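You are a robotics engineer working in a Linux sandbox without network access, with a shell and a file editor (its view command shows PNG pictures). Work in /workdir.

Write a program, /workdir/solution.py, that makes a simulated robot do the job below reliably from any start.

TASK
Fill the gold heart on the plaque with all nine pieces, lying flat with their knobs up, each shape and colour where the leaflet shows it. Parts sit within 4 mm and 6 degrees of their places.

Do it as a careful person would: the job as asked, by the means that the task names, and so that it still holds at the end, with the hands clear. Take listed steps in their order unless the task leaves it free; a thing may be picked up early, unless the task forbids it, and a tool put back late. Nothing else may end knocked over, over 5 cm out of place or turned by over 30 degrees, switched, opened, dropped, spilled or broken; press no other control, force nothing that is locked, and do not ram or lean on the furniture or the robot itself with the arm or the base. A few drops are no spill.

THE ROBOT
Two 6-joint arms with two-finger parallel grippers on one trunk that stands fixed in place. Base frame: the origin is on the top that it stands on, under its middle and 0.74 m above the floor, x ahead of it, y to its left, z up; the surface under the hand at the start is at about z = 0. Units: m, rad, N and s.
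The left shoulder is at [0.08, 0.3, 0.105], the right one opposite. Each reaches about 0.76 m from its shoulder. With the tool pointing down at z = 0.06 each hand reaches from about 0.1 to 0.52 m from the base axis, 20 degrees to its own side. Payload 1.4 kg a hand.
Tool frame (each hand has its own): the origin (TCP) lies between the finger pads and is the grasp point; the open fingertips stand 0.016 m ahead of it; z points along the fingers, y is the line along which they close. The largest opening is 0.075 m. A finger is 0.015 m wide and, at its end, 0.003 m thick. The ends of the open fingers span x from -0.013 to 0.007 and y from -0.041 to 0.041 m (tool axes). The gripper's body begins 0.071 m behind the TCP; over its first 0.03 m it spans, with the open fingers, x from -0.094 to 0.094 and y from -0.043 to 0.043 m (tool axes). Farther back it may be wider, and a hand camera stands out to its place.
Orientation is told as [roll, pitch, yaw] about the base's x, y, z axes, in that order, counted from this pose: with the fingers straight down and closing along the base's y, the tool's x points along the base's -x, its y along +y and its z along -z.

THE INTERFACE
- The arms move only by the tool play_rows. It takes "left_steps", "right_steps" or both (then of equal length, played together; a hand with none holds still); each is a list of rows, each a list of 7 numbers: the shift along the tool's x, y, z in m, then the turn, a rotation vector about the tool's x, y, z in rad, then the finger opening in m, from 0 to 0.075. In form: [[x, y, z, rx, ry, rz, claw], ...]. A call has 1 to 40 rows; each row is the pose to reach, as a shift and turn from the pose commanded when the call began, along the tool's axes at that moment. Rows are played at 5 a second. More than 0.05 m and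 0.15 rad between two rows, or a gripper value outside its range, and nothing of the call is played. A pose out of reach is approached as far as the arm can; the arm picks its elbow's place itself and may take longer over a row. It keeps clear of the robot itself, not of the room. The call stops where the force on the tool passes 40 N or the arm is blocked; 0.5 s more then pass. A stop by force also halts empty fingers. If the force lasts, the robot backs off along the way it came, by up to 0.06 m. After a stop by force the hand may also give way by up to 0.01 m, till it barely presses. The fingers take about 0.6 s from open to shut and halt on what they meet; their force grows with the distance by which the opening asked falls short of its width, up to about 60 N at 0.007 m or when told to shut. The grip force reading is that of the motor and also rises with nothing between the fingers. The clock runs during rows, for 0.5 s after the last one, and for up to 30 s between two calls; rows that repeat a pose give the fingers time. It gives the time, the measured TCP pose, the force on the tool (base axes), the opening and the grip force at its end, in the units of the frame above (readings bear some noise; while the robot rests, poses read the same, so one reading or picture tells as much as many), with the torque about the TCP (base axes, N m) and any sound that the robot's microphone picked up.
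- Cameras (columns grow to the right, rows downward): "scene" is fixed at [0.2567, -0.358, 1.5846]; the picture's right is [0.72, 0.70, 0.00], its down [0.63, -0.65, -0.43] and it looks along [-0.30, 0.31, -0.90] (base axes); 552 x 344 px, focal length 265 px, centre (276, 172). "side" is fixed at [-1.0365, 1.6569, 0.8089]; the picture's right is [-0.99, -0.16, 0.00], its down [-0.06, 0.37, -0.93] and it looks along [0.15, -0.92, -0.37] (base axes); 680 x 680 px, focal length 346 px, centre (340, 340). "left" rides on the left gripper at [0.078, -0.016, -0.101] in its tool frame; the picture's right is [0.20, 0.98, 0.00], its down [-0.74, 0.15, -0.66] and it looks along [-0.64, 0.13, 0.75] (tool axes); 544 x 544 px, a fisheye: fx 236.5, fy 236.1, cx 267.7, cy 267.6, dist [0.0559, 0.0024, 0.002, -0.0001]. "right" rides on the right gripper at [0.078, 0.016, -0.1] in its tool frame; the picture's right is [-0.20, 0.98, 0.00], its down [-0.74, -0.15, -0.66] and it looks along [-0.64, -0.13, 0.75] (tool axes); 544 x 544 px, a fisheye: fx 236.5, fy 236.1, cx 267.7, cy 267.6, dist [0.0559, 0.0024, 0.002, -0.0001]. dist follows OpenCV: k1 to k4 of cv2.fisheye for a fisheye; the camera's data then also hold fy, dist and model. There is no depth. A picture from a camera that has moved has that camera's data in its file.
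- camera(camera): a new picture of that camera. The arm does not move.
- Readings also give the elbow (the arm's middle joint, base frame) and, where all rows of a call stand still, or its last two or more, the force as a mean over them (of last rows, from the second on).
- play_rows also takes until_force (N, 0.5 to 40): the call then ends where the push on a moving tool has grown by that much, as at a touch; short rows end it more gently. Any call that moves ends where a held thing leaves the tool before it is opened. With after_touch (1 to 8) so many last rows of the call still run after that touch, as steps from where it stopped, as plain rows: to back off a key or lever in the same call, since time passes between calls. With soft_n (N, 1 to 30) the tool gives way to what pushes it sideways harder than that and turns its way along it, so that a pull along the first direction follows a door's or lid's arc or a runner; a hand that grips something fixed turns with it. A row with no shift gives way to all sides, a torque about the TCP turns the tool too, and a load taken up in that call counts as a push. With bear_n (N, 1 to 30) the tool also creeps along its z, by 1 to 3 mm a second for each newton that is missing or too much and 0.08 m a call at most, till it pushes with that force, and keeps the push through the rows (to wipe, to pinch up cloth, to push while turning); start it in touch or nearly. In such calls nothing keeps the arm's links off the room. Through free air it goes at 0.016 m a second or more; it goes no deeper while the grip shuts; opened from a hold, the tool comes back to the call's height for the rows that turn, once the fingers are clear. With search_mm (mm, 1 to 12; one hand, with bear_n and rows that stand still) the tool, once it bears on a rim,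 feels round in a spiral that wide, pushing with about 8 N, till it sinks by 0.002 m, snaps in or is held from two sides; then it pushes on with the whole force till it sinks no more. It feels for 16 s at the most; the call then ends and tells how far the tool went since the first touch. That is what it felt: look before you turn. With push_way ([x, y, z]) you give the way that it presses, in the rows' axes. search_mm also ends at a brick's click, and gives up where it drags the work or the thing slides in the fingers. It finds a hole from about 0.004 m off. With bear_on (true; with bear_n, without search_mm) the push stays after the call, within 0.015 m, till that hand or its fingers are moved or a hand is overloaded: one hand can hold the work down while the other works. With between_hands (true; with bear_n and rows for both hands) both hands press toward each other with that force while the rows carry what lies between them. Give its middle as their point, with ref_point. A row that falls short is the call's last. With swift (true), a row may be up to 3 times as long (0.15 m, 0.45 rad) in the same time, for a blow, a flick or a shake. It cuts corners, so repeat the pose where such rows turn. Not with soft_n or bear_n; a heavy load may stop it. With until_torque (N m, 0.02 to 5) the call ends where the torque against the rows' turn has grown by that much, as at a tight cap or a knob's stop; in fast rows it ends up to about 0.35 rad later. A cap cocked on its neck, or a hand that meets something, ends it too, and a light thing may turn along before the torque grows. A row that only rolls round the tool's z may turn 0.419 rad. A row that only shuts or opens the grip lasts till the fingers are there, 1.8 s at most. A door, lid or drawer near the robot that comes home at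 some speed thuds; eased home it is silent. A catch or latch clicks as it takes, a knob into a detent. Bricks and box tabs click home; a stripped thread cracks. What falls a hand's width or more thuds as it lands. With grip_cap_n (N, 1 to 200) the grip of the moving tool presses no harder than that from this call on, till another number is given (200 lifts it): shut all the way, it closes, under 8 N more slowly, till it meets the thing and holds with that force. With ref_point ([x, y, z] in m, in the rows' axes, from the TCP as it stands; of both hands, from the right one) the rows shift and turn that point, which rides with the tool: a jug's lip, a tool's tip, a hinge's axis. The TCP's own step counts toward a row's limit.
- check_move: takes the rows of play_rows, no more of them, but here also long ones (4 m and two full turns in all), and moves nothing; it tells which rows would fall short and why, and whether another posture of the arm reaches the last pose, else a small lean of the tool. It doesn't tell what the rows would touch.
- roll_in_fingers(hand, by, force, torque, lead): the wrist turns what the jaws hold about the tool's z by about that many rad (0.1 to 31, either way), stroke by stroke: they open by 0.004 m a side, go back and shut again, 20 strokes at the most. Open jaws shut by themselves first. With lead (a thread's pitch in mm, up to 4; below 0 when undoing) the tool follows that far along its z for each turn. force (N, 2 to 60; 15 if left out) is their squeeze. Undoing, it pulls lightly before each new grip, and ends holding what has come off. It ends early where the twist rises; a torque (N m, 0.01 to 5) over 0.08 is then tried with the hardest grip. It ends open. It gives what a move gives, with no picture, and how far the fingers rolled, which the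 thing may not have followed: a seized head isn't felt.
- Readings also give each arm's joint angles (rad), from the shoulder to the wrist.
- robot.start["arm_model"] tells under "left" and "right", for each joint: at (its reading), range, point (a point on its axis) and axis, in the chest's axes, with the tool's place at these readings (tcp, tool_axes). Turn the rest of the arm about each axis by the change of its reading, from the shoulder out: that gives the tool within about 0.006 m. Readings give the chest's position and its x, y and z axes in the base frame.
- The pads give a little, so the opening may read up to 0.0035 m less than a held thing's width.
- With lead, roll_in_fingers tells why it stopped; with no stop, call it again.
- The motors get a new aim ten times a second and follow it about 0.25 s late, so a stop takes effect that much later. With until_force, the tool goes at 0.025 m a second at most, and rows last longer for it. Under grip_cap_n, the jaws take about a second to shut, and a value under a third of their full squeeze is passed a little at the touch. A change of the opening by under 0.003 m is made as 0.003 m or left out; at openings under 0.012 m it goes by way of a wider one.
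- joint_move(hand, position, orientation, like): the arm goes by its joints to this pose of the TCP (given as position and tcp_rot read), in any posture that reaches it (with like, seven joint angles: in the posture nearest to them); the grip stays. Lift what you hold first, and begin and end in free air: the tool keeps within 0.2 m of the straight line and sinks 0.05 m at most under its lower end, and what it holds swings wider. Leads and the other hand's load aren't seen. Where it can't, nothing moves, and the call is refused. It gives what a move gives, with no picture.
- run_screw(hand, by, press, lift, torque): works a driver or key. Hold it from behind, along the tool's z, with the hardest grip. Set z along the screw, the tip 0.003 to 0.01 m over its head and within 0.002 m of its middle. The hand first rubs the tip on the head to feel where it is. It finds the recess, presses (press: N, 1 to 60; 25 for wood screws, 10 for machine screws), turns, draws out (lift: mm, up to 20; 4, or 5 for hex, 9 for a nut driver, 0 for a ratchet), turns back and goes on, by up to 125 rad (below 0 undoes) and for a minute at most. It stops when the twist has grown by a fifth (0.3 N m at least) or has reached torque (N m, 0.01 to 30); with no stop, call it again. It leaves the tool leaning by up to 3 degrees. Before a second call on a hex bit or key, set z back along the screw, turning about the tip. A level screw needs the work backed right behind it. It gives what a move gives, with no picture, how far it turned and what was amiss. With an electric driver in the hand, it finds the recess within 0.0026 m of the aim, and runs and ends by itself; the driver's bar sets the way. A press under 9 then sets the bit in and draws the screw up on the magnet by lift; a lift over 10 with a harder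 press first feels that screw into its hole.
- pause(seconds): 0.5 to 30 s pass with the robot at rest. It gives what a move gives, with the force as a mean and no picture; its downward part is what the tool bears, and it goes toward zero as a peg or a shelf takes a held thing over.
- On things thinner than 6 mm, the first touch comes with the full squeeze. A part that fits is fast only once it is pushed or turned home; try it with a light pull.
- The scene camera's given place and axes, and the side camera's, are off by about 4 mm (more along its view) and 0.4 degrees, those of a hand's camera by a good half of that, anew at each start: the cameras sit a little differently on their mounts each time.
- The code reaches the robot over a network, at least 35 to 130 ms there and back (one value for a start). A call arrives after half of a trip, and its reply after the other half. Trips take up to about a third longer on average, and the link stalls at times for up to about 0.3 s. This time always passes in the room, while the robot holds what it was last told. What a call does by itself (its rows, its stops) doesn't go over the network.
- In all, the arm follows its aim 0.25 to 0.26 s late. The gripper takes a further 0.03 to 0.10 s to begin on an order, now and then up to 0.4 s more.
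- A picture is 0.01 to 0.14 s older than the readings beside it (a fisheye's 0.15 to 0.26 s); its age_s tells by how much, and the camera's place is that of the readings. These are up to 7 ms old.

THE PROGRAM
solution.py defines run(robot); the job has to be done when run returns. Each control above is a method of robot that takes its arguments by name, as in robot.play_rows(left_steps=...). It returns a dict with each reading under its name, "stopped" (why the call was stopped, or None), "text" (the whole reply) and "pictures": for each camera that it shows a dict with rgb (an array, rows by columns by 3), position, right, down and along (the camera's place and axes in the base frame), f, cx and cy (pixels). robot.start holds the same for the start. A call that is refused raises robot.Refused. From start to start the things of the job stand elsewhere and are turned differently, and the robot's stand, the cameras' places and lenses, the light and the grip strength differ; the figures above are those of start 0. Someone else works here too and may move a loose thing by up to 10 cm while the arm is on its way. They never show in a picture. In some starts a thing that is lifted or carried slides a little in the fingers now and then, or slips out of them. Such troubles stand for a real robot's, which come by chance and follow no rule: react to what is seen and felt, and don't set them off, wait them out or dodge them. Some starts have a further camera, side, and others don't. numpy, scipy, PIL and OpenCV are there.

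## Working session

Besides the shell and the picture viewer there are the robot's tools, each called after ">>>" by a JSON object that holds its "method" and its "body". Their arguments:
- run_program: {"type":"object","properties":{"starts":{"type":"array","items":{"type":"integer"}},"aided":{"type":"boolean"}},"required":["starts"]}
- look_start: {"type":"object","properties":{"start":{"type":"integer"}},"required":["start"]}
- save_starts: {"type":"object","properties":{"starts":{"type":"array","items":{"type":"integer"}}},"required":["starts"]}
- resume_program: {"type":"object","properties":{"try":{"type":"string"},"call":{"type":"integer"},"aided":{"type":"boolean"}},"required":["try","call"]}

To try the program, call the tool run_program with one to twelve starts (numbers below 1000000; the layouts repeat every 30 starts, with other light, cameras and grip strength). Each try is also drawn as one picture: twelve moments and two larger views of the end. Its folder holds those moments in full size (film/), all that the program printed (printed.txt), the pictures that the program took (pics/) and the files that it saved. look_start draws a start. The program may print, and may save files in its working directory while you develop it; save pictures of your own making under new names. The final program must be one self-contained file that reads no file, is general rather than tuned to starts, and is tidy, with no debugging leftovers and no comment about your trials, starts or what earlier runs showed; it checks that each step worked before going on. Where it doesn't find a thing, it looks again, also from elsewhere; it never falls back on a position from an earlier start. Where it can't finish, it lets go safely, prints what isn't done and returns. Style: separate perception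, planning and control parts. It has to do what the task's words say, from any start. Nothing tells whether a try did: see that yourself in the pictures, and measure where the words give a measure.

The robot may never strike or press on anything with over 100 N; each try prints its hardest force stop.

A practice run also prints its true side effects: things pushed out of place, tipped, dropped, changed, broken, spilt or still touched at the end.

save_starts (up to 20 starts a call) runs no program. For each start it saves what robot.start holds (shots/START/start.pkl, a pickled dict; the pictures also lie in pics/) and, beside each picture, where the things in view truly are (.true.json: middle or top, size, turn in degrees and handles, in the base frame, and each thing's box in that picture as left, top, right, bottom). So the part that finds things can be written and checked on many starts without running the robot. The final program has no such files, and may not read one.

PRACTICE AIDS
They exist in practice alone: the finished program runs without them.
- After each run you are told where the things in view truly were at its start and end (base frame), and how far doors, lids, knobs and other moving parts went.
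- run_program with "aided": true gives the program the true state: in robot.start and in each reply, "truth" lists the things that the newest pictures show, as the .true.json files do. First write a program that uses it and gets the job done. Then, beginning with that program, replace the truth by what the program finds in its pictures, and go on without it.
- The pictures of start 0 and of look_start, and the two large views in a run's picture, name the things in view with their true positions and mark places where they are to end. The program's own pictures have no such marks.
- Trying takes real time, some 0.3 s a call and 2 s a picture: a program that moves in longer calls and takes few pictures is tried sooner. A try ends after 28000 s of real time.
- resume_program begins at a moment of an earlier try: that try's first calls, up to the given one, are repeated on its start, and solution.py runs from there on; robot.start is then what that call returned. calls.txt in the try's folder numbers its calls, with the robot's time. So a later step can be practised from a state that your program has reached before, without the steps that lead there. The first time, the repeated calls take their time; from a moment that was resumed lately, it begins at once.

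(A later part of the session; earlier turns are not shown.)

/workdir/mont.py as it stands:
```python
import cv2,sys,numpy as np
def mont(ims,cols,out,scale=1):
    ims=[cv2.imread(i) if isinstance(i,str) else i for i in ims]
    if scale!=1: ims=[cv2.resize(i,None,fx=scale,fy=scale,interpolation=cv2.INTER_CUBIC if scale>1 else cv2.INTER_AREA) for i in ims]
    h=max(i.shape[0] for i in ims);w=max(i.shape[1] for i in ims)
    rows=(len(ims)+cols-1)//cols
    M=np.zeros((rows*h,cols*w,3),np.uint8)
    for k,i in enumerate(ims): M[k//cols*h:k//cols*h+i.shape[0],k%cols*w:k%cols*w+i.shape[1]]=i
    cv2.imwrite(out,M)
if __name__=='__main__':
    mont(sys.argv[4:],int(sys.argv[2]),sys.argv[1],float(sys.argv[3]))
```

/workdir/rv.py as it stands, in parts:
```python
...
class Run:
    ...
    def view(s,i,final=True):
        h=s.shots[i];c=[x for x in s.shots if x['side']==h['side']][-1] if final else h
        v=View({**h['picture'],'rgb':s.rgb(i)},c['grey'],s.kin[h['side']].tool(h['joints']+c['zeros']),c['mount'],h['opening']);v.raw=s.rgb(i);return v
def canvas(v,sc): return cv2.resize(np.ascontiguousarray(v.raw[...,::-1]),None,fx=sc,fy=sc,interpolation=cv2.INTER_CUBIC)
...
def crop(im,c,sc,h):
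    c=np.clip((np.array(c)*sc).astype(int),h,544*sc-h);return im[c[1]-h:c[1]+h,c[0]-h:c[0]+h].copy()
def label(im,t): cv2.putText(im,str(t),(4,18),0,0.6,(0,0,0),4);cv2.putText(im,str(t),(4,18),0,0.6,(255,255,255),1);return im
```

```bash
cd /workdir; cat src/p5_task.py; cat src/dev.py; cat rv.py
```

```text
# ======================================================================================
# The job
# ======================================================================================

HOVER = 0.006           # above the rim, for the last lining up
LOOK_DISTANCE = 0.235


class Setback(Exception):
    """A step did not work; the job goes on from what is seen next."""


def note(*words):
    """Progress report."""
    print(*words)


class Job:
    def __init__(self, robot):
        self.scene = Scene()
        self.arms = {side: Arm(robot, side, self.scene) for side in ('left', 'right')}
        self.parked = set()
        self.shunned = []

    # ---- Looking around

    def overview(self, arm, outward):
        """A high pose near the arm's foot that looks over the table, turned that far toward the arm's own side."""
        azimuth = outward * np.sign(arm.kinematics.base[1])
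        return planar(*arm.kinematics.base, 0, azimuth) @ shift(0.26, 0, 0.2) @ turn(1, -0.5) @ TOOL_DOWN

    def park(self, arm):
        if arm.side not in self.parked:
            arm.opening = OPEN
            arm.travel(self.overview(arm, 0.3))
            self.parked.add(arm.side)

    def use(self, side):
        """The arm of that side, with the other one out of its way."""
        self.park(self.arms['right' if side == 'left' else 'left'])
        self.parked.discard(side)
        return self.arms[side]

    def look_at(self, arm, target, heading=0.0, distance=LOOK_DISTANCE):
        tool = viewpoint(arm, self.scene, target, distance, heading)
        if tool is None:
            return None
        self.use(arm.side)
        arm.opening = OPEN
        arm.travel(tool)
        return arm.shoot()

    def survey(self):
        """Calibrates the arms and their cameras, and finds the mat, the plaque and the pieces."""
        scene, shots, sightings = self.scene, [], []

        def sight(arm, shot):
            shots.append((arm, shot))
            view = arm.view(shot)
            fit = find_plaque(view, scene.plaque, {})
            if fit:
                scene.plaque = levelled(fit.pose, FLOOR)
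                sightings.append((arm.side, shot.joints, inv(view.tool) @ fit.pose))

        def map_mat():
            mat = find_mat([arm.view(shot) for arm, shot in shots])
            scene.mat = scene.mat if mat is None else mat

        for arm in self.arms.values():
            taken = []
            for outward in (-0.75, -0.25, 0.3):
                arm.travel(self.overview(arm, outward))
                taken.append(arm.shoot())
            self.parked.add(arm.side)
            offsets = [offset for offset in (find_fingers(arm.view(shot)) for shot in taken) if offset is not None]
            if offsets:
                arm.mount = shift(*-np.median(offsets, 0)) @ arm.mount
            for shot in taken:
                sight(arm, shot)
        map_mat()
        if scene.plaque is None:
            self.search(PLAQUE)
        for arm in self.arms.values():
            for heading in (-1.0, 0.0, 1.0):
                shot = self.look_at(arm, scene.plaque[:3, 3], heading)
                if shot:
                    sight(arm, shot)
        if sightings:
            calibrate(self.arms, sightings)
        map_mat()
        if scene.mat is None:
            raise Setback('the mat was not found')
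        best = {}
        for arm, shot in shots:
            view = arm.view(shot)
            self.see_plaque(view)
            for piece in PIECES:
                fit = find_piece(view, piece, None, scene.plaque)
                merit = fit and fit.quality + 0.3 * fit.seen - norm(fit.pose[:3, 3] - view.camera[:3, 3])
                if fit and merit > best.get(piece, -1):
                    best[piece], scene.loose[piece] = merit, at_rest(fit.pose)

    def search(self, thing):
        """Looks over the whole table, starting near where the thing was last, till it is found."""
        scene = self.scene
        last = self.last_seen.get(thing, shift(0.35, 0, 0))[:3, 3]
        targets = [np.array([x, y, MAT_TOP]) for x in (0.2, 0.33, 0.46) for y in np.arange(-0.45, 0.56, 0.2)]
        targets = [np.r_[last[:2], MAT_TOP]] * 2 + sorted(targets, key=lambda target: norm(target - last))
        for number, target in enumerate(targets):
            for arm in sorted(self.arms.values(), key=lambda arm: norm(target[:2] - arm.kinematics.base)):
                shot = self.look_at(arm, target, (0.0, 0.9, -0.9)[number % 3])
                if shot:
                    view = arm.view(shot)
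                    found = self.see_plaque(view)
                    if thing is not PLAQUE:
                        self.see_loose(view)
                        found = thing in scene.loose
                    if found:
                        return
                    break
        raise Setback(f'the {thing.name} was not found')

    last_seen = {}

    def see_plaque(self, view, mask=None):
        """Updates the plaque from a view; gives its pose as that view has it, or None."""
        fit = find_plaque(view, self.scene.plaque, self.scene.seated, mask)
        if fit:
            self.scene.plaque = self.last_seen[PLAQUE] = levelled(fit.pose, FLOOR)
        return fit and fit.pose

    def see_loose(self, view, held=None):
        """Updates the loose pieces from a view, and forgets those that are no longer where they were."""
        scene = self.scene
        for piece in PIECES:
            if piece in scene.seated or piece is held:
                continue
            expected = scene.loose.get(piece)
            if expected is not None and not in_plain_view(view, piece, expected):
                continue
            fit = find_piece(view, piece, expected, scene.plaque)
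            if fit:
                scene.loose[piece] = self.last_seen[piece] = at_rest(fit.pose)
            elif expected is not None:
                self.last_seen[piece] = scene.loose.pop(piece)

    def see_seated(self, view, plaque, mask):
        """Measures the pieces in the heart anew; gives those that show well."""
        knobs = [apply(plaque @ placed, KNOB) for placed in self.scene.seated.values()]
        mask = np.maximum(mask, view.hiding(knobs))
        measured = {}
        for piece, placed in self.scene.seated.items():
            fit = find_seated(view, piece, plaque @ placed, mask)
            if fit:
                measured[piece] = self.scene.seated[piece] = levelled(inv(plaque) @ fit.pose, 0)
        return measured

    # ---- Taking a piece

    def pick(self, arm, piece, grasp):
        """Takes the piece by its knob and lifts it; gives its pose in the tool frame."""
        scene = self.scene
        planned = scene.loose[piece]
        arm.opening = OPEN
        arm.travel(raised(planned @ grasp, max(CARRY_HEIGHT - planned[2, 3] - 0.01, 0.03)))
        view = arm.view()
        self.see_loose(view, piece)
        fit = find_piece(view, piece, planned, scene.plaque)
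        self.last_seen[piece] = scene.loose.pop(piece)
        if not fit:
            raise Setback(f'the {piece.name} is not where it was')
        placed = scene.loose[piece] = turned_like(piece, at_rest(fit.pose), planned)
        change = untwist(inv(planned) @ placed)
        if norm(change[:3]) > 0.02 or norm(change[3:]) > 0.15 or not usable(arm, scene, piece, placed, grasp):
            raise Setback(f'the {piece.name} needs another grasp')
        arm.opening = PICK_OPENING
        for attempt in range(4):
            arm.glide([placed @ shift(0, 0, height) @ grasp for height in ((0.006, 0) if attempt else (0.026, 0))],
                      0.005, free=False)
            view = arm.view()
            fit = refine(view, piece, placed, LOOSELY, (8, 5, 3, 2))
            if fit.quality < 0.6 or fit.seen < 0.2:
                self.last_seen[piece] = scene.loose.pop(piece)
                raise Setback(f'the {piece.name} is not under the hand')
            placed = scene.loose[piece] = at_rest(fit.pose)
            miss = apply(inv(placed @ grasp) @ view.tool, PAD[None])[0] - PAD
            note('grasp miss', miss * 1e3)
            if abs(miss[0]) < 0.0025 and abs(miss[1]) < 0.0035 and -0.0025 < miss[2] < 0.0035:
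                break
        arm.set_fingers(0.0)
        self.last_seen[piece] = scene.loose.pop(piece)
        if not arm.holds_knob():
            raise Setback(f'the fingers did not shut on the knob of the {piece.name}')
        grip = inv(view.tool) @ placed
        arm.glide([raised(arm.tool(), max(CARRY_HEIGHT - placed[2, 3], 0.03))], 0.012)
        return self.see_held(arm, arm.view(), piece, grip)

    def see_held(self, arm, view, piece, grip):
        self.last_seen[piece] = view.tool @ grip
        fit = arm.holds_knob() and find_held(view, piece, view.tool @ grip)
        if not fit:
            raise Setback(f'the {piece.name} is not in the fingers')
        return inv(view.tool) @ fit.pose

    # ---- Putting a piece down

    def let_go(self, arm):
        arm.set_fingers(RELEASE_OPENING)
        arm.dip(0.02, 4)

    def put_down(self, arm, piece, grip, spot):
        """Lays the held piece on the mat."""
        load = apply(grip, piece.body)
        arm.travel(raised(spot, CARRY_HEIGHT - MAT_TOP) @ inv(grip), load)
        view = arm.view()
        grip = self.see_held(arm, view, piece, grip)
        arm.glide([raised(spot, height) @ inv(grip) for height in (0.02, -0.004)], 0.005, load, free=False)
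        self.let_go(arm)
        self.scene.loose[piece] = spot

    def sight_over_heart(self, arm, piece, grip):
        """The plaque's pose and the grip, both from one new picture."""
        view = arm.view()
        grip = self.see_held(arm, view, piece, grip)
        mask = view.hiding([apply(view.tool @ grip, body) for body in (piece.body, KNOB)])
        plaque = self.see_plaque(view, mask)
        if plaque is None:
            raise Setback('the plaque is not where it was')
        return view, mask, plaque, grip

    def insert(self, arm, piece, grip):
        """Carries the held piece to its place in the heart, seats it and lets go."""
        scene = self.scene
        slots = slot_poses(scene, piece)
        costs = [pose_costs(arm, scene, piece, slot, inv(grip)[None], True)[0] for slot in slots]
        grip = grip @ turn(2, -2 * np.pi * np.argmin(costs) / piece.symmetry)
        for _ in range(3):
            over = raised(scene.plaque @ piece.slot, CARRY_HEIGHT - FLOOR)
            arm.travel(over @ inv(grip), apply(grip, piece.body))
            view, mask, plaque, grip = self.sight_over_heart(arm, piece, grip)
            if norm((plaque @ piece.slot - over)[:2, 3]) < 0.015:
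                break
        self.see_seated(view, plaque, mask)
        entry, play, home = plan_entry(piece, scene.seated)
        note('entry', untwist(inv(piece.slot) @ entry) * 1e3, 'play', play * 1e3)
        arm.glide([plaque @ raised(entry, height) @ inv(grip) for height in (0.028, PLATE + HOVER + 0.004)], 0.006)
        for attempt in range(4):
            plaque, grip = self.line_up(arm, piece, grip, entry, play)
            arm.dip(-(inv(plaque) @ arm.tool() @ grip)[2, 3] - 0.004, 8)
            _, _, plaque, grip = self.sight_over_heart(arm, piece, grip)
            placed = inv(plaque) @ arm.tool() @ grip
            note('down', untwist(inv(entry) @ placed) * 1e3)
            if placed[2, 3] < 0.003:
                break
            arm.dip(HOVER + 0.003, 3)
        if piece.nudge is not None:
            goal = shift(*0.0015 * piece.nudge, placed[2, 3]) @ home
            arm.glide([plaque @ goal @ inv(grip)], 0.001, free=False)
            note('nudged', untwist(inv(home) @ inv(plaque) @ arm.tool() @ grip) * 1e3)
        self.let_go(arm)
        scene.seated[piece] = levelled(home, 0)
        arm.opening = OPEN
        arm.glide([raised(arm.tool(), 0.015)])
        view = arm.view()
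        plaque = self.see_plaque(view)
        if plaque is not None:
            measured = self.see_seated(view, plaque, view.hidden)
            note('seated', {p.name: (untwist(inv(p.slot) @ m) * 1e3)[[0, 1, 5]] for p, m in measured.items()})

    def line_up(self, arm, piece, grip, entry, play):
        """Brings the held piece to where a dip of the shoulder takes it cleanly into its hole."""
        def play_at_rim():
            placed = inv(plaque) @ arm.tool() @ grip
            lowest = apply(placed, piece.body)[:, 2].min()
            crossing = inv(plaque) @ arm.tool(arm.shoulder_arc(arm.joints, PLATE - lowest)) @ grip
            note('   crossing', untwist(inv(entry) @ crossing) * 1e3, 'from', lowest * 1e3)
            return play_in_heart(piece, levelled(crossing, 0), self.scene.seated) if lowest > PLATE + 0.001 else -1

        wanted = 0.5 * play
        for look in range(8):
            _, _, plaque, grip = self.sight_over_heart(arm, piece, grip)
            note('  look')
            if look and play_at_rim() > wanted - 0.0001:
                break
            flat = arm.joints_for(plaque @ raised(entry, PLATE) @ inv(grip))
            goal = arm.shoulder_arc(flat, HOVER)
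            for _ in range(6):
                arm.settle(goal)
                if play_at_rim() > wanted:
                    break
            wanted *= 0.85
        return plaque, grip

    # ---- The whole

    def advance(self, piece):
        """One move of a piece toward its place."""
        if piece not in self.scene.loose:
            self.search(piece)
        plan = plan_transfer(self.arms, self.scene, piece, self.shunned)
        if plan is None:
            raise Setback(f'no hand can take the {piece.name}')
        note(piece.name, plan.side, 'spot', None if plan.spot is None else plan.spot[:2, 3], 'cost', plan.cost)
        arm = self.use(plan.side)
        grip = self.pick(arm, piece, plan.grasp)
        if plan.spot is None:
            self.insert(arm, piece, grip)
        else:
            self.put_down(arm, piece, grip, plan.spot)

    def run(self):
        self.survey()
        for piece in PIECES:
            for _ in range(5):
                try:
                    self.advance(piece)
                except (Setback, Halted) as trouble:
                    note('SETBACK', trouble)
                    for arm in self.arms.values():
                        if arm.opening == 0:
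                            self.let_go(arm)
                if piece in self.scene.seated:
                    break
        for arm in self.arms.values():
            self.park(arm)


def run(robot):
    Job(robot).run()


# ---------------------------------------------------------------- development hooks
import pickle, time, traceback
np.set_printoptions(precision=1, suppress=True, linewidth=220)
LOG = dict(shots=[], moves=[], events=[])
STATE = dict(calls=0, truth=None, time=0)


class Spy:
    def __init__(self, robot):
        self._robot, self.start, self.Refused = robot, robot.start, robot.Refused

    def __getattr__(self, name):
        def call(**kw):
            reply = getattr(self._robot, name)(**kw)
            STATE['calls'] += 1
            STATE['time'] = reply.get('time_s', STATE['time'])
            if reply.get('truth'):
                STATE['truth'] = reply['truth']
            if reply.get('stopped'):
                note('STOPPED', reply['text'][:400])
            return reply
        return call


def note(*words):
    print(f"[{STATE['calls']} p{len(LOG['shots'])} {STATE['time']:.0f}s]", *[round(float(w), 2) if isinstance(w, float) else w for w in words])


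_shoot, _follow = Arm.shoot, Arm.follow


def shoot(self):
    shot = _shoot(self)
    picture = dict(shot.picture)
    del picture['rgb']
    scene = self.scene
    LOG['shots'].append(dict(side=self.side, picture=picture, joints=shot.joints, opening=shot.opening, zeros=self.zeros, mount=self.mount,
                             grey=self.grey, truth=STATE['truth'], call=STATE['calls'], plaque=scene.plaque,
                             loose={p.name: t for p, t in scene.loose.items()}, seated={p.name: t for p, t in scene.seated.items()}))
    return shot


def follow(self, path, free=True):
    start, lag = self.joints, self.lag.copy()
    try:
        _follow(self, path, free)
    finally:
        LOG['moves'].append(dict(side=self.side, start=start, path=np.array(path), command=self.command, end=self.joints, lag=lag, free=free,
                                 call=STATE['calls'], width=self.width, opening=self.opening))


Arm.shoot, Arm.follow = shoot, follow
_see_held = Job.see_held


def see_held(self, arm, view, piece, grip):
    new = _see_held(self, arm, view, piece, grip)
    note('      held change', untwist(inv(grip) @ new) * 1e3)
    LOG['events'].append(('held', len(LOG['shots']) - 1, piece.name, new))
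    return new


Job.see_held = see_held


def run(robot):
    began = time.time()
    job = Job(Spy(robot))
    try:
        job.run()
    except Exception:
        print(traceback.format_exc())
    note('zeros', [arm.zeros * 1e3 for arm in job.arms.values()], 'real', time.time() - began, 'cpu', time.process_time())
    LOG['start'] = {k: v for k, v in robot.start.items() if k != 'pictures'}
    pickle.dump(LOG, open('log.pkl', 'wb'))
import pickle,glob,sys,importlib
from core import *
from mont import mont
np.set_printoptions(precision=1,suppress=True,linewidth=220)
BY={p.name:p for p in PIECES}
class Run:
    def __init__(s,name):
        s.dir=glob.glob(f'/workdir/runs/{name}*')[0];s.log=pickle.load(open(s.dir+'/log.pkl','rb'));s.shots=s.log['shots']
        fs=sorted(glob.glob(s.dir+'/pics/*.png'),key=lambda f:int(f.split('/')[-1].split('_')[0]));s.files=[f for f in fs if not f.split('/')[-1].startswith('000')][-len(s.shots):]
        s.kin={d:Kinematics(s.log['start'],d) for d in('left','right')}
        s.held={e[1]:(BY[e[2]],e[3]) for e in s.log['events'] if e[0]=='held'}
    def rgb(s,i): return cv2.imread(s.files[i])[...,::-1]
    def view(s,i,final=True):
        h=s.shots[i];c=[x for x in s.shots if x['side']==h['side']][-1] if final else h
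        v=View({**h['picture'],'rgb':s.rgb(i)},c['grey'],s.kin[h['side']].tool(h['joints']+c['zeros']),c['mount'],h['opening']);v.raw=s.rgb(i);return v
def canvas(v,sc): return cv2.resize(np.ascontiguousarray(v.raw[...,::-1]),None,fx=sc,fy=sc,interpolation=cv2.INTER_CUBIC)
def dots(im,px,sc,col,r=14):
    for p in px: cv2.circle(im,tuple(np.round(((p+0.5)*sc-0.5)*16).astype(int).tolist()),r,col,-1,cv2.LINE_AA,4)
def crop(im,c,sc,h):
    c=np.clip((np.array(c)*sc).astype(int),h,544*sc-h);return im[c[1]-h:c[1]+h,c[0]-h:c[0]+h].copy()
def label(im,t): cv2.putText(im,str(t),(4,18),0,0.6,(0,0,0),4);cv2.putText(im,str(t),(4,18),0,0.6,(255,255,255),1);return im
```

```bash
cd /workdir; ls runs runs/011_start28 runs/011_start28/film; sed -n 1,400p runs/011_start28/printed.txt | cut -c1-170 | head -150
```

```text
runs:
003_start21
004_start1
005_start24
006_start14
006_start24
006_start28
007_start24
008_start14
008_start24
009_start24
010_start24
011_start28

runs/011_start28:
calls.txt
film
film.png
log.pkl
pics
printed.txt
solution.py

runs/011_start28/film:
00_0s.png
01_25s.png
02_89s.png
03_118s.png
04_152s.png
05_192s.png
06_259s.png
07_321s.png
08_400s.png
09_493s.png
10_643s.png
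11_774s.png
[25 p12 46s] teal square left spot None cost 0.09
[30 p14 89s] grasp miss [-0.2  1.8 -1.5]
[33 p15 93s]       held change [-0.1  2.1 -0.2  4.4 11.2 11.4]
[35 p16 98s]       held change [ 0.4 -0.  -0.5 -3.7 -4.5 -3.3]
[35 p16 98s] entry [0.  1.2 0.  0.  0.  0. ] play 1.65
[37 p17 101s]       held change [-0.1 -0.   0.2 -5.  -3.  -1.9]
[37 p17 101s]   look
[38 p17 104s]    crossing [-1.3  2.6  7.4  4.   4.7  0.6] from 10.81
[39 p18 104s]       held change [ 0.1 -0.  -0.1  0.2 -0.   0.6]
[39 p18 104s]   look
[39 p18 104s]    crossing [-1.4  2.5  7.3  3.1  4.9  0. ] from 10.56
[41 p19 106s]       held change [ -0.9  -0.9   2.  -26.5  -1.9  -6.3]
[41 p19 106s] down [ -3.3   0.8   4.1 -34.   18.5  -5.9]
[43 p20 108s]       held change [ 0.7  0.7 -1.6 18.8 -0.8  3. ]
[43 p20 108s]   look
[44 p20 110s]    crossing [-0.4 -0.6  7.3  0.   0.5 -1.3] from 10.77
[45 p21 110s]       held change [ 0.1  0.1 -0.3  3.9  2.5  3.3]
[45 p21 110s]   look
[45 p21 110s]    crossing [-0.6 -0.3  7.4  4.1  3.6  1.3] from 10.87
[47 p22 113s]       held change [ -1.1  -1.1   2.6 -35.1  13.   -8.7]
[47 p22 113s] down [ -2.6  -2.1   4.7 -42.7  33.   -7. ]
[49 p23 115s]       held change [  1.2   1.2  -2.5  34.3 -17.5   8. ]
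[49 p23 115s]   look
[50 p23 118s]    crossing [ 1.3  0.6  7.6  1.  -0.2  0.7] from 13.51
[51 p24 118s]       held change [ 0.   0.  -0.1  1.1  2.4  1.3]
[51 p24 118s]   look
[51 p24 118s]    crossing [ 0.8  0.5  7.5 -0.6  3.5  2.2] from 14.2
[53 p25 120s]       held change [ -0.7  -0.8   1.6 -20.5  -0.   -6.4]
[53 p25 120s] down [ -1.   -1.1   3.7 -32.4  19.7  -3.8]
[55 p26 122s]       held change [ 0.7  0.8 -1.5 17.3 -4.1  5.5]
[55 p26 122s]   look
[56 p26 125s]    crossing [-0.5 -1.3  7.3  1.3 -1.  -2.6] from 9.68
[57 p26 127s]    crossing [-0.2  0.6  7.5  4.9  3.2 -0.4] from 13.79
[58 p27 127s]       held change [ 0.1  0.  -0.2  1.7 -0.3  0.4]
[58 p27 127s]   look
[58 p27 127s]    crossing [-0.7  1.2  7.5  3.3  2.7  2.6] from 14.29
[60 p28 130s]       held change [ -0.4  -0.3   0.9 -14.1   4.7  -3. ]
[60 p28 130s] down [ -2.3  -0.    2.9 -21.9  23.4  -0.2]
[61 p28 134s] nudged [-0.6  0.9  3.7  7.9  9.6 -0. ]
[65 p29 139s] seated {'teal square': array([-0.5,  1.2, 12.6])}
[65 p29 139s] orange long piece right spot None cost 0.05
[70 p31 150s] grasp miss [ 0.1 -0.4 -0.5]
[73 p32 154s]       held change [-0.   0.6 -0.2 -8.1 -6.6 -1.3]
[75 p33 159s]       held change [  0.2  -0.1   0.2   7.8 -13.3  -4.9]
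[75 p33 159s] entry [-0.4  0.   0.   0.   0.   0. ] play 1.08
[77 p34 162s]       held change [-0.  -0.   0.1 -1.1  4.7  2.2]
[77 p34 162s]   look
[78 p34 164s]    crossing [ 1.3 -0.5  7.2 -2.5  2.3  2.8] from 7.93
[79 p34 166s]    crossing [-0.4  0.6  7.8  3.3  1.5 -4.5] from 13.32
[80 p35 166s]       held change [ 0.  -0.  -0.  -1.1 -0.3  0.1]
[80 p35 166s]   look
[80 p35 166s]    crossing [-0.3  0.   7.6  2.1 -1.1 -2.9] from 13.42
[82 p36 169s]       held change [-0.1  0.1 -0.1  1.7  4.7  0.5]
[82 p36 169s] down [ 0.4 -0.5  2.2 -3.8 -9.4 -2.3]
[83 p36 172s] nudged [-0.4  0.1  3.7  1.9 -1.  -4.4]
[87 p37 177s] seated {'teal square': array([-2. ,  0.4,  5.2]), 'orange long piece': array([-0.7, -0.3, -5.4])}
[87 p37 177s] purple slanted piece left spot None cost 0.0
[92 p39 188s] grasp miss [-0.2 -0.1 -2.4]
[95 p40 192s]       held change [-0.2 -0.3  0.5 -0.5 -4.5  0.2]
[97 p41 197s]       held change [-0.2 -0.3  0.3  2.8  7.7  1.8]
[97 p41 197s] entry [-1.8  1.8  0.   0.   0.   0. ] play 1.17
[99 p42 200s]       held change [ 0.  -0.   0.1  0.2 -7.4  0.1]
[99 p42 200s]   look
[100 p42 202s]    crossing [-0.4 -0.1  8.   6.5  1.4 -2.2] from 11.51
[101 p43 202s]       held change [ -0.3  -0.4   0.6 -16.6  15.7  -6.1]
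[101 p43 202s]   look
[101 p43 202s]    crossing [ -1.9   0.6   7.1 -14.1  19.4  -5.8] from 12.97
[102 p43 204s]    crossing [-0.5  0.6  7.8  3.3 -5.8  1. ] from 10.74
[103 p44 204s]       held change [ 0.1  0.2 -0.3  7.7 -9.9  3.2]
[103 p44 204s]   look
[103 p44 204s]    crossing [ -0.6   0.7   8.3  13.3 -16.1   4. ] from 9.8
[105 p45 207s]       held change [ 0.  -0.2  0.7 -8.3 -6.9 -4.1]
[105 p45 207s] down [-1.6 -0.7  2.9 -9.  -9.1 -0.1]
[106 p45 210s] nudged [ 0.9 -1.2  4.7  4.5 -2.5  0.2]
[110 p46 215s] seated {'orange long piece': array([ 0.7, -1.1, -0.9]), 'purple slanted piece': array([ 1.1,  2.9, 18.9])}
[110 p46 215s] yellow triangle left spot None cost 0.66
[112 p47 218s] SETBACK the yellow triangle is not where it was
[115 p48 229s] yellow triangle right spot None cost 0.65
[117 p49 232s] SETBACK the yellow triangle is not where it was
[119 p50 236s] yellow triangle left spot None cost 0.68
[122 p51 246s] SETBACK the yellow triangle is not where it was
[125 p52 256s] yellow triangle right spot None cost 0.68
[127 p53 259s] SETBACK the yellow triangle is not where it was
[129 p54 263s] yellow triangle left spot None cost 0.68
[132 p55 273s] SETBACK the yellow triangle is not where it was
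[132 p55 273s] pink quarter left spot None cost 0.22
[136 p57 285s] grasp miss [2.3 3.  1.8]
[139 p58 289s]       held change [-1.2  3.3 -0.8 20.9  8.4  5.5]
[141 p59 295s]       held change [ -3.1  -0.9   4.6 -82.8  26.3 -43.3]
[141 p59 295s] entry [0.4 0.  0.  0.  0.  0. ] play 1.08
[143 p60 298s]       held change [ 1.6  0.5 -2.4 27.5  4.2  4.8]
[143 p60 298s]   look
[144 p60 300s]    crossing [ 0.8 -2.5  7.4 -0.1 -0.5 -8.2] from 11.57
[145 p60 302s]    crossing [ 1.  -0.1  7.5  0.4 -2.1 -4. ] from 12.74
[146 p60 304s]    crossing [ 0.3 -0.1  7.4 -1.5  0.8  1.8] from 12.17
[147 p61 304s]       held change [  0.7   0.4  -0.7  21.4 -13.5  13.9]
[147 p61 304s]   look
[147 p61 304s]    crossing [  1.5   0.3   8.2  23.3 -15.3  16.5] from 10.65
[148 p61 307s]    crossing [ 0.8  0.7  7.6  0.7 -3.6 -3. ] from 13.84
[149 p61 309s]    crossing [-1.2  0.3  7.6  2.6  3.4  0.9] from 12.81
[150 p61 311s]    crossing [-1.2 -1.3  7.4 -2.7  3.9  2.8] from 12.78
[151 p61 313s]    crossing [ 0.6  0.6  7.5  1.9 -0.3  3.8] from 11.62
[152 p61 315s]    crossing [ 0.8  1.2  7.6  2.4 -3.6  1. ] from 12.97
[153 p61 317s]    crossing [-0.4  0.8  7.6  1.8  2.7  0.9] from 13.38
[154 p62 317s]       held change [ -1.8  -0.5   2.1 -25.8  34.7  -6.6]
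[154 p62 317s]   look
[154 p62 317s]    crossing [ -2.6   0.2   7.6 -28.9  41.6  -5.2] from 15.73
[155 p62 319s]    crossing [-0.8 -1.2  7.4  0.9 -3.  -1.4] from 11.0
[156 p62 321s]    crossing [ 0.9 -0.2  7.5  1.4 -4.7  0.8] from 12.17
[157 p62 324s]    crossing [-0.2  0.2  7.6  3.7 -3.3  1. ] from 12.38
[158 p63 324s]       held change [  1.3   0.2  -1.2   5.6 -23.3  -6.5]
[158 p63 324s]   look
[158 p63 324s]    crossing [  1.2   0.7   8.   13.5 -29.5  -6.4] from 10.68
[159 p63 326s]    crossing [ 0.7  1.6  7.6  1.9 -2.3  1.3] from 12.58
[160 p64 326s]       held change [  1.1   0.6  -1.2  32.3 -32.9  22.8]
[160 p64 326s]   look
[160 p64 326s]    crossing [  2.2   2.5   8.8  39.5 -41.   26. ] from 10.27
[161 p64 328s]    crossing [-0.1  1.   7.7  5.2 -4.1  1.1] from 12.88
[162 p65 328s]       held change [ -0.5  -0.3   0.5 -17.2  18.   -9.1]
[162 p65 328s]   look
[162 p65 328s]    crossing [ -0.6   0.6   7.  -14.9  16.9  -9.8] from 14.05
[164 p66 331s]       held change [  1.3   0.6  -1.7  45.2 -25.4  27.9]
[164 p66 331s] down [ 0.1  0.4  1.5 19.4  2.4 16.7]
[165 p66 333s] nudged [ 0.1 -0.   2.1  3.3  0.  -2. ]
[169 p67 338s] seated {'purple slanted piece': array([ 1.8,  2.4, -4.5]), 'pink quarter': array([  1.9,  -1.1, -16. ])}
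[169 p67 338s] red quarter right spot None cost 2.03
[174 p69 352s] grasp miss [-0.7  2.6 -1.3]
[177 p70 356s]       held change [-1.  -2.2  0.4 -7.7 -0.7  0.1]
[179 p71 359s]       held change [-0.4  0.3 -0.3  7.5 -0.3 -3.9]
[179 p71 359s] entry [-0.2  0.2  0.   0.   0.   0. ] play 0.45
[181 p72 363s]       held change [ 0.1 -0.1  0.2  2.6 -0.1  0.6]
[181 p72 363s]   look
[182 p72 365s]    crossing [ 1.7 -3.   7.1 -8.8 -5.2 -2.2] from 8.98
[183 p72 367s]    crossing [-0.4  0.7  7.2  8.2 10.   6.5] from 4.72
[184 p72 369s]    crossing [ 0.2  1.4  7.3  6.9  2.9 -0.7] from 10.23
[185 p72 371s]    crossing [-0.4  0.3  7.3 -0.9  1.   2.7] from 13.43
[186 p72 373s]    crossing [-0.4  1.2  7.3  5.2  0.2 -7.7] from 12.67
[187 p72 375s]    crossing [ 0.7 -0.4  7.3 -3.2  2.6  1.9] from 10.95
[188 p73 375s]       held change [-0.  -0.   0.1  3.9 -1.3  3. ]
[188 p73 375s]   look
[188 p73 375s]    crossing [ 0.8 -0.4  7.2  2.   1.3  5.9] from 10.52
[189 p73 377s]    crossing [-0.7  0.   7.5 -1.6  2.2  5.4] from 15.03
[190 p73 380s]    crossing [-0.4  0.1  7.4  2.6  5.5 -5.6] from 11.09
[191 p73 382s]    crossing [ 1.4 -0.5  7.2  0.6 -5.1  0.4] from 12.54
[192 p73 384s]    crossing [-0.2  0.7  7.4  0.7  1.9  3.8] from 14.21
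[193 p73 386s]    crossing [ 0.4 -0.   7.3 -1.2 -3.  -6.2] from 15.33
[194 p74 386s]       held change [ 0.1 -0.1 -0.  -6.6 -3.7  3.5]
[194 p74 386s]   look
[194 p74 386s]    crossing [ 0.7  0.3  7.2 -8.4 -6.5 -4.6] from 15.51
[196 p75 389s]       held change [-0.3  0.2 -0.2 -2.  -2.  -0.2]
```

View /workdir/runs/011_start28/film.png

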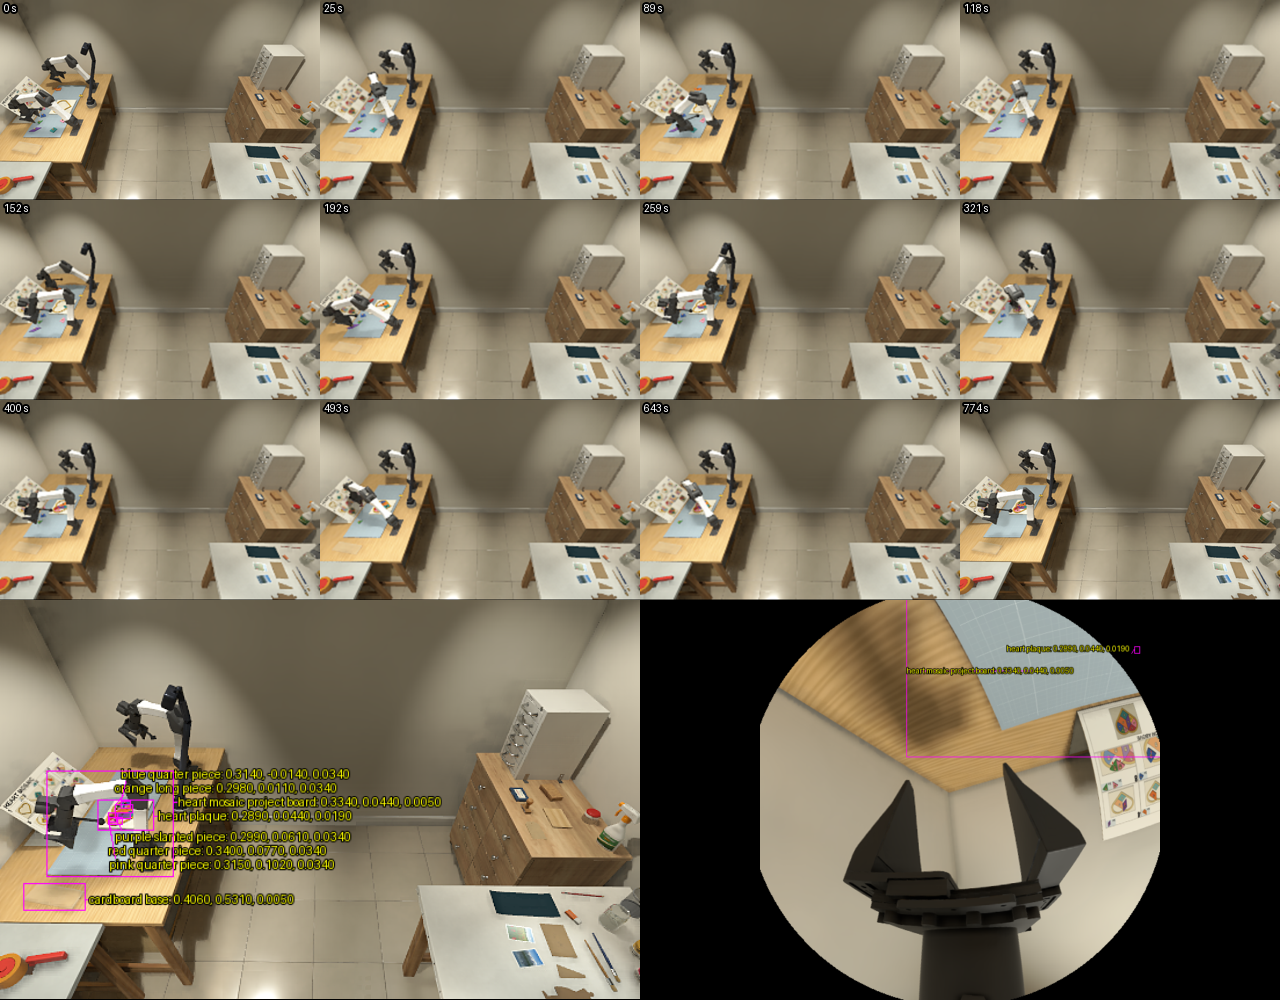

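```bash
cd /workdir; cat > q.py <<'E'
from rv import *
r=Run('011')
ims=[]
for i in (14,18,19,35,36,57,59,66):
    v=r.view(i);im=canvas(v,1);ims.append(label(im,i))
cv2.imwrite('v/a.png',np.vstack([np.hstack(ims[:4]),np.hstack(ims[4:])]))
E
python3 q.py; cat mont.py
```

```text
import cv2,sys,numpy as np
def mont(ims,cols,out,scale=1):
    ims=[cv2.imread(i) if isinstance(i,str) else i for i in ims]
    if scale!=1: ims=[cv2.resize(i,None,fx=scale,fy=scale,interpolation=cv2.INTER_CUBIC if scale>1 else cv2.INTER_AREA) for i in ims]
    h=max(i.shape[0] for i in ims);w=max(i.shape[1] for i in ims)
    rows=(len(ims)+cols-1)//cols
    M=np.zeros((rows*h,cols*w,3),np.uint8)
    for k,i in enumerate(ims): M[k//cols*h:k//cols*h+i.shape[0],k%cols*w:k%cols*w+i.shape[1]]=i
    cv2.imwrite(out,M)
if __name__=='__main__':
    mont(sys.argv[4:],int(sys.argv[2]),sys.argv[1],float(sys.argv[3]))
```

View /workdir/v/a.png

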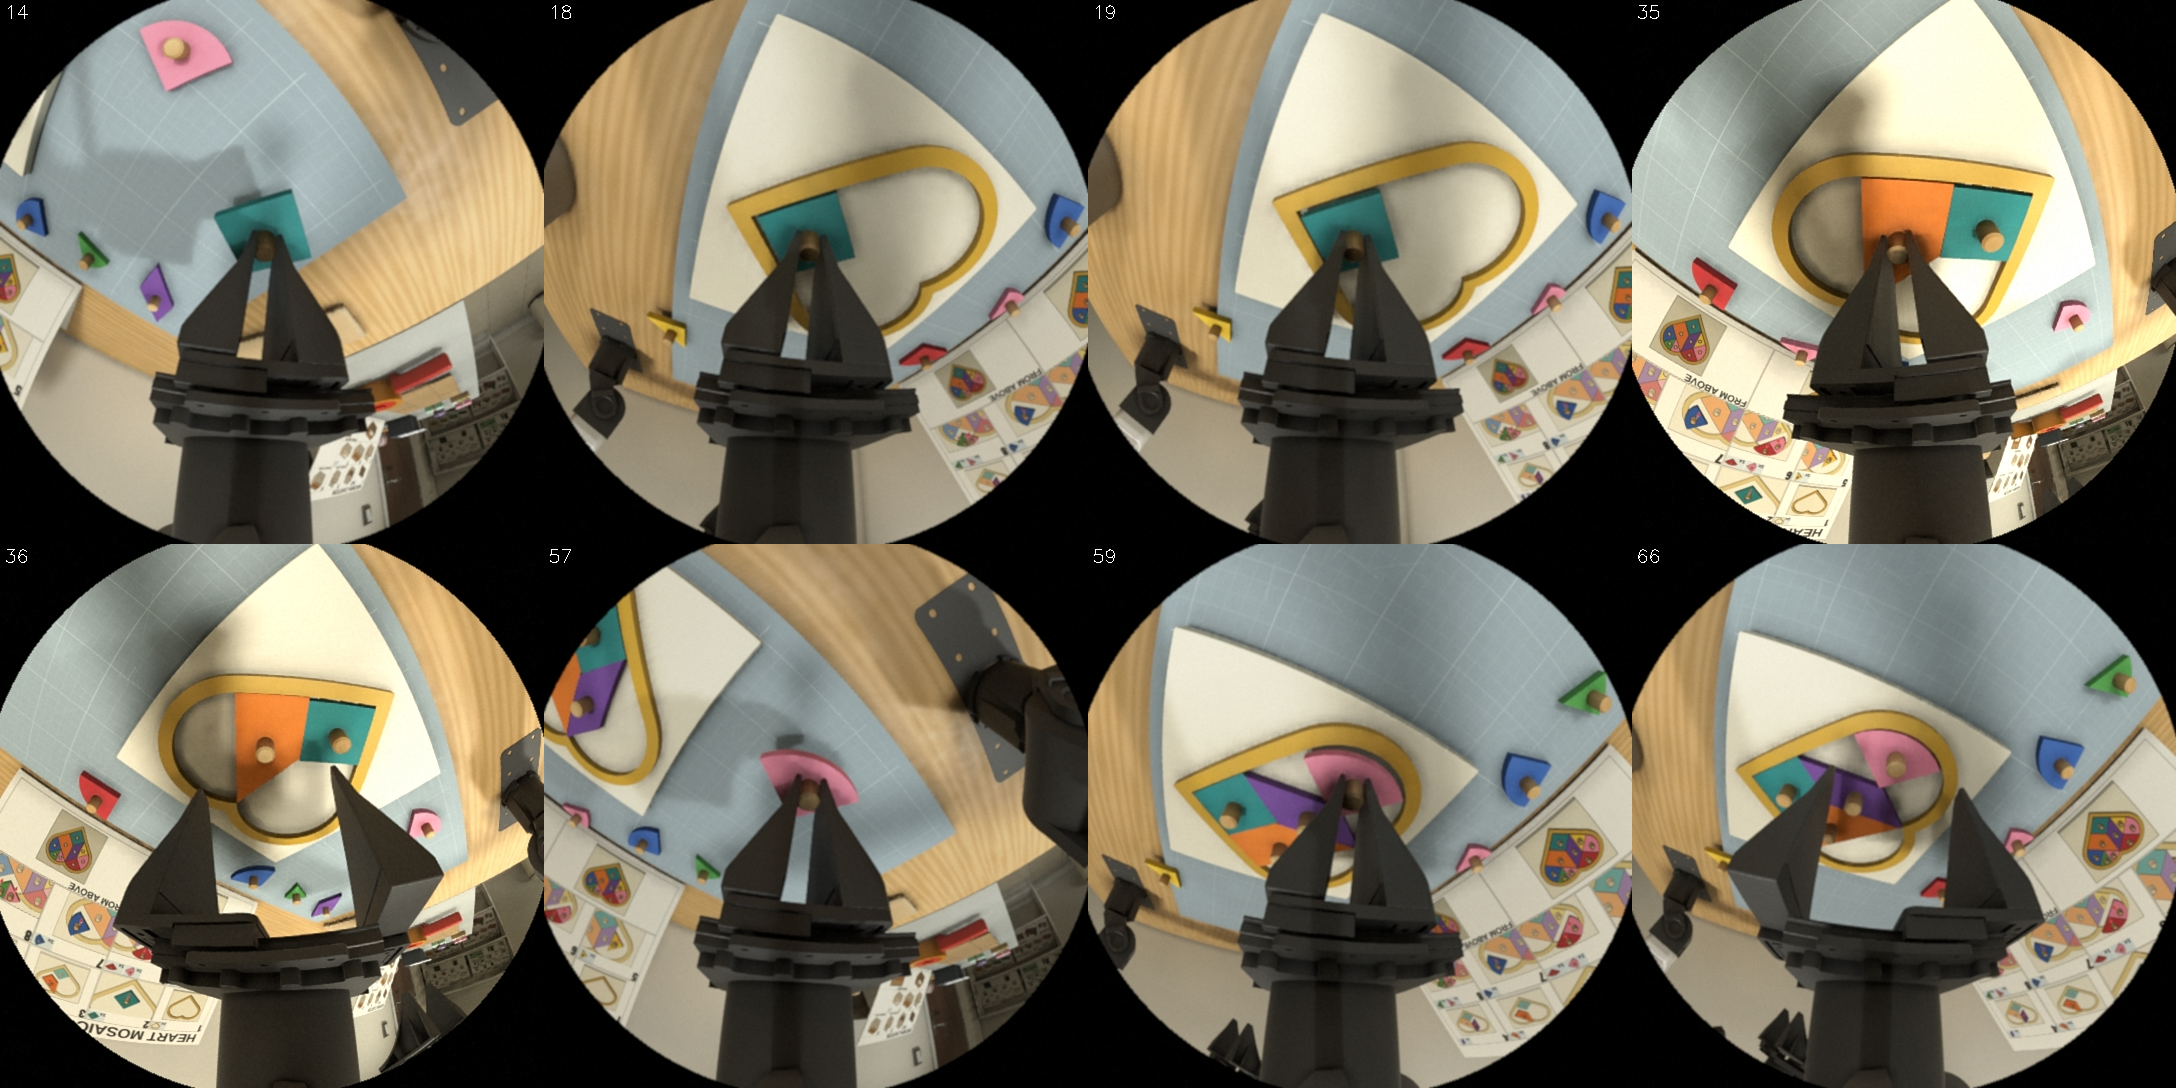

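```bash
cd /workdir; cat > q.py <<'E'
from rv import *
r=Run('011')
ims=[]
for i,c in ((28,(262,235)),(36,(300,205)),(14,(262,230)),(14,(183,52)),(45,(262,235)),(66,(262,225))):
    v=r.view(i);im=canvas(v,6);ims.append(label(crop(im,c,6,330),i))
cv2.imwrite('v/a.png',np.vstack([np.hstack(ims[:3]),np.hstack(ims[3:])]))
for t in r.shots[3]['truth']: print(t)
E
python3 q.py
```

```text
{'name': 'heart plaque', 'centre': [0.289, 0.044, 0.019], 'size': [0.21, 0.21, 0.02], 'yaw': -90.0, 'tilt': 0, 'foot_top_z': [0.009, 0.029]}
{'name': 'teal square piece', 'centre': [0.259, 0.344, 0.021], 'size': [0.067, 0.067, 0.024], 'yaw': -70.0, 'tilt': 0, 'foot_top_z': [0.009, 0.033]}
{'name': 'orange long piece', 'centre': [0.476, -0.261, 0.021], 'size': [0.067, 0.101, 0.024], 'yaw': -128.0, 'tilt': 0, 'foot_top_z': [0.009, 0.033]}
{'name': 'purple slanted piece', 'centre': [0.433, 0.341, 0.021], 'size': [0.033, 0.1, 0.024], 'yaw': 136.0, 'tilt': 0, 'foot_top_z': [0.009, 0.033]}
{'name': 'yellow triangle piece', 'centre': [0.171, -0.139, 0.021], 'size': [0.033, 0.066, 0.024], 'yaw': -132.0, 'tilt': 0, 'foot_top_z': [0.009, 0.033]}
{'name': 'red quarter piece', 'centre': [0.463, -0.054, 0.021], 'size': [0.067, 0.047, 0.024], 'yaw': -133.0, 'tilt': 0, 'foot_top_z': [0.009, 0.033]}
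{'name': 'pink quarter piece', 'centre': [0.223, 0.229, 0.021], 'size': [0.047, 0.067, 0.024], 'yaw': 19.0, 'tilt': 0, 'foot_top_z': [0.009, 0.033]}
{'name': 'blue quarter piece', 'centre': [0.448, 0.168, 0.021], 'size': [0.047, 0.067, 0.024], 'yaw': -113.0, 'tilt': 0, 'foot_top_z': [0.009, 0.033]}
{'name': 'green wedge piece', 'centre': [0.439, 0.245, 0.021], 'size': [0.033, 0.047, 0.024], 'yaw': -18.0, 'tilt': 0, 'foot_top_z': [0.009, 0.033]}
{'name': 'pink wedge piece', 'centre': [0.481, 0.063, 0.021], 'size': [0.033, 0.047, 0.024], 'yaw': -16.0, 'tilt': 0, 'foot_top_z': [0.009, 0.033]}
{'name': 'cardboard base', 'centre': [0.406, 0.531, 0.005], 'size': [0.106, 0.238, 0.01], 'yaw': 85.0, 'tilt': 0, 'foot_top_z': [0.0, 0.01]}
{'name': 'heart mosaic project board', 'centre': [0.334, 0.044, 0.005], 'size': [0.76, 0.34, 0.009], 'yaw': -90.0, 'tilt': 0, 'foot_top_z': [0.0, 0.009]}
{'name': 'heart mosaic leaflet', 'centre': [0.619, 0.044, 0.133], 'size': [0.42, 0.193, 0.265], 'yaw': -90.0, 'tilt': 0, 'foot_top_z': [0.0, 0.265]}
```

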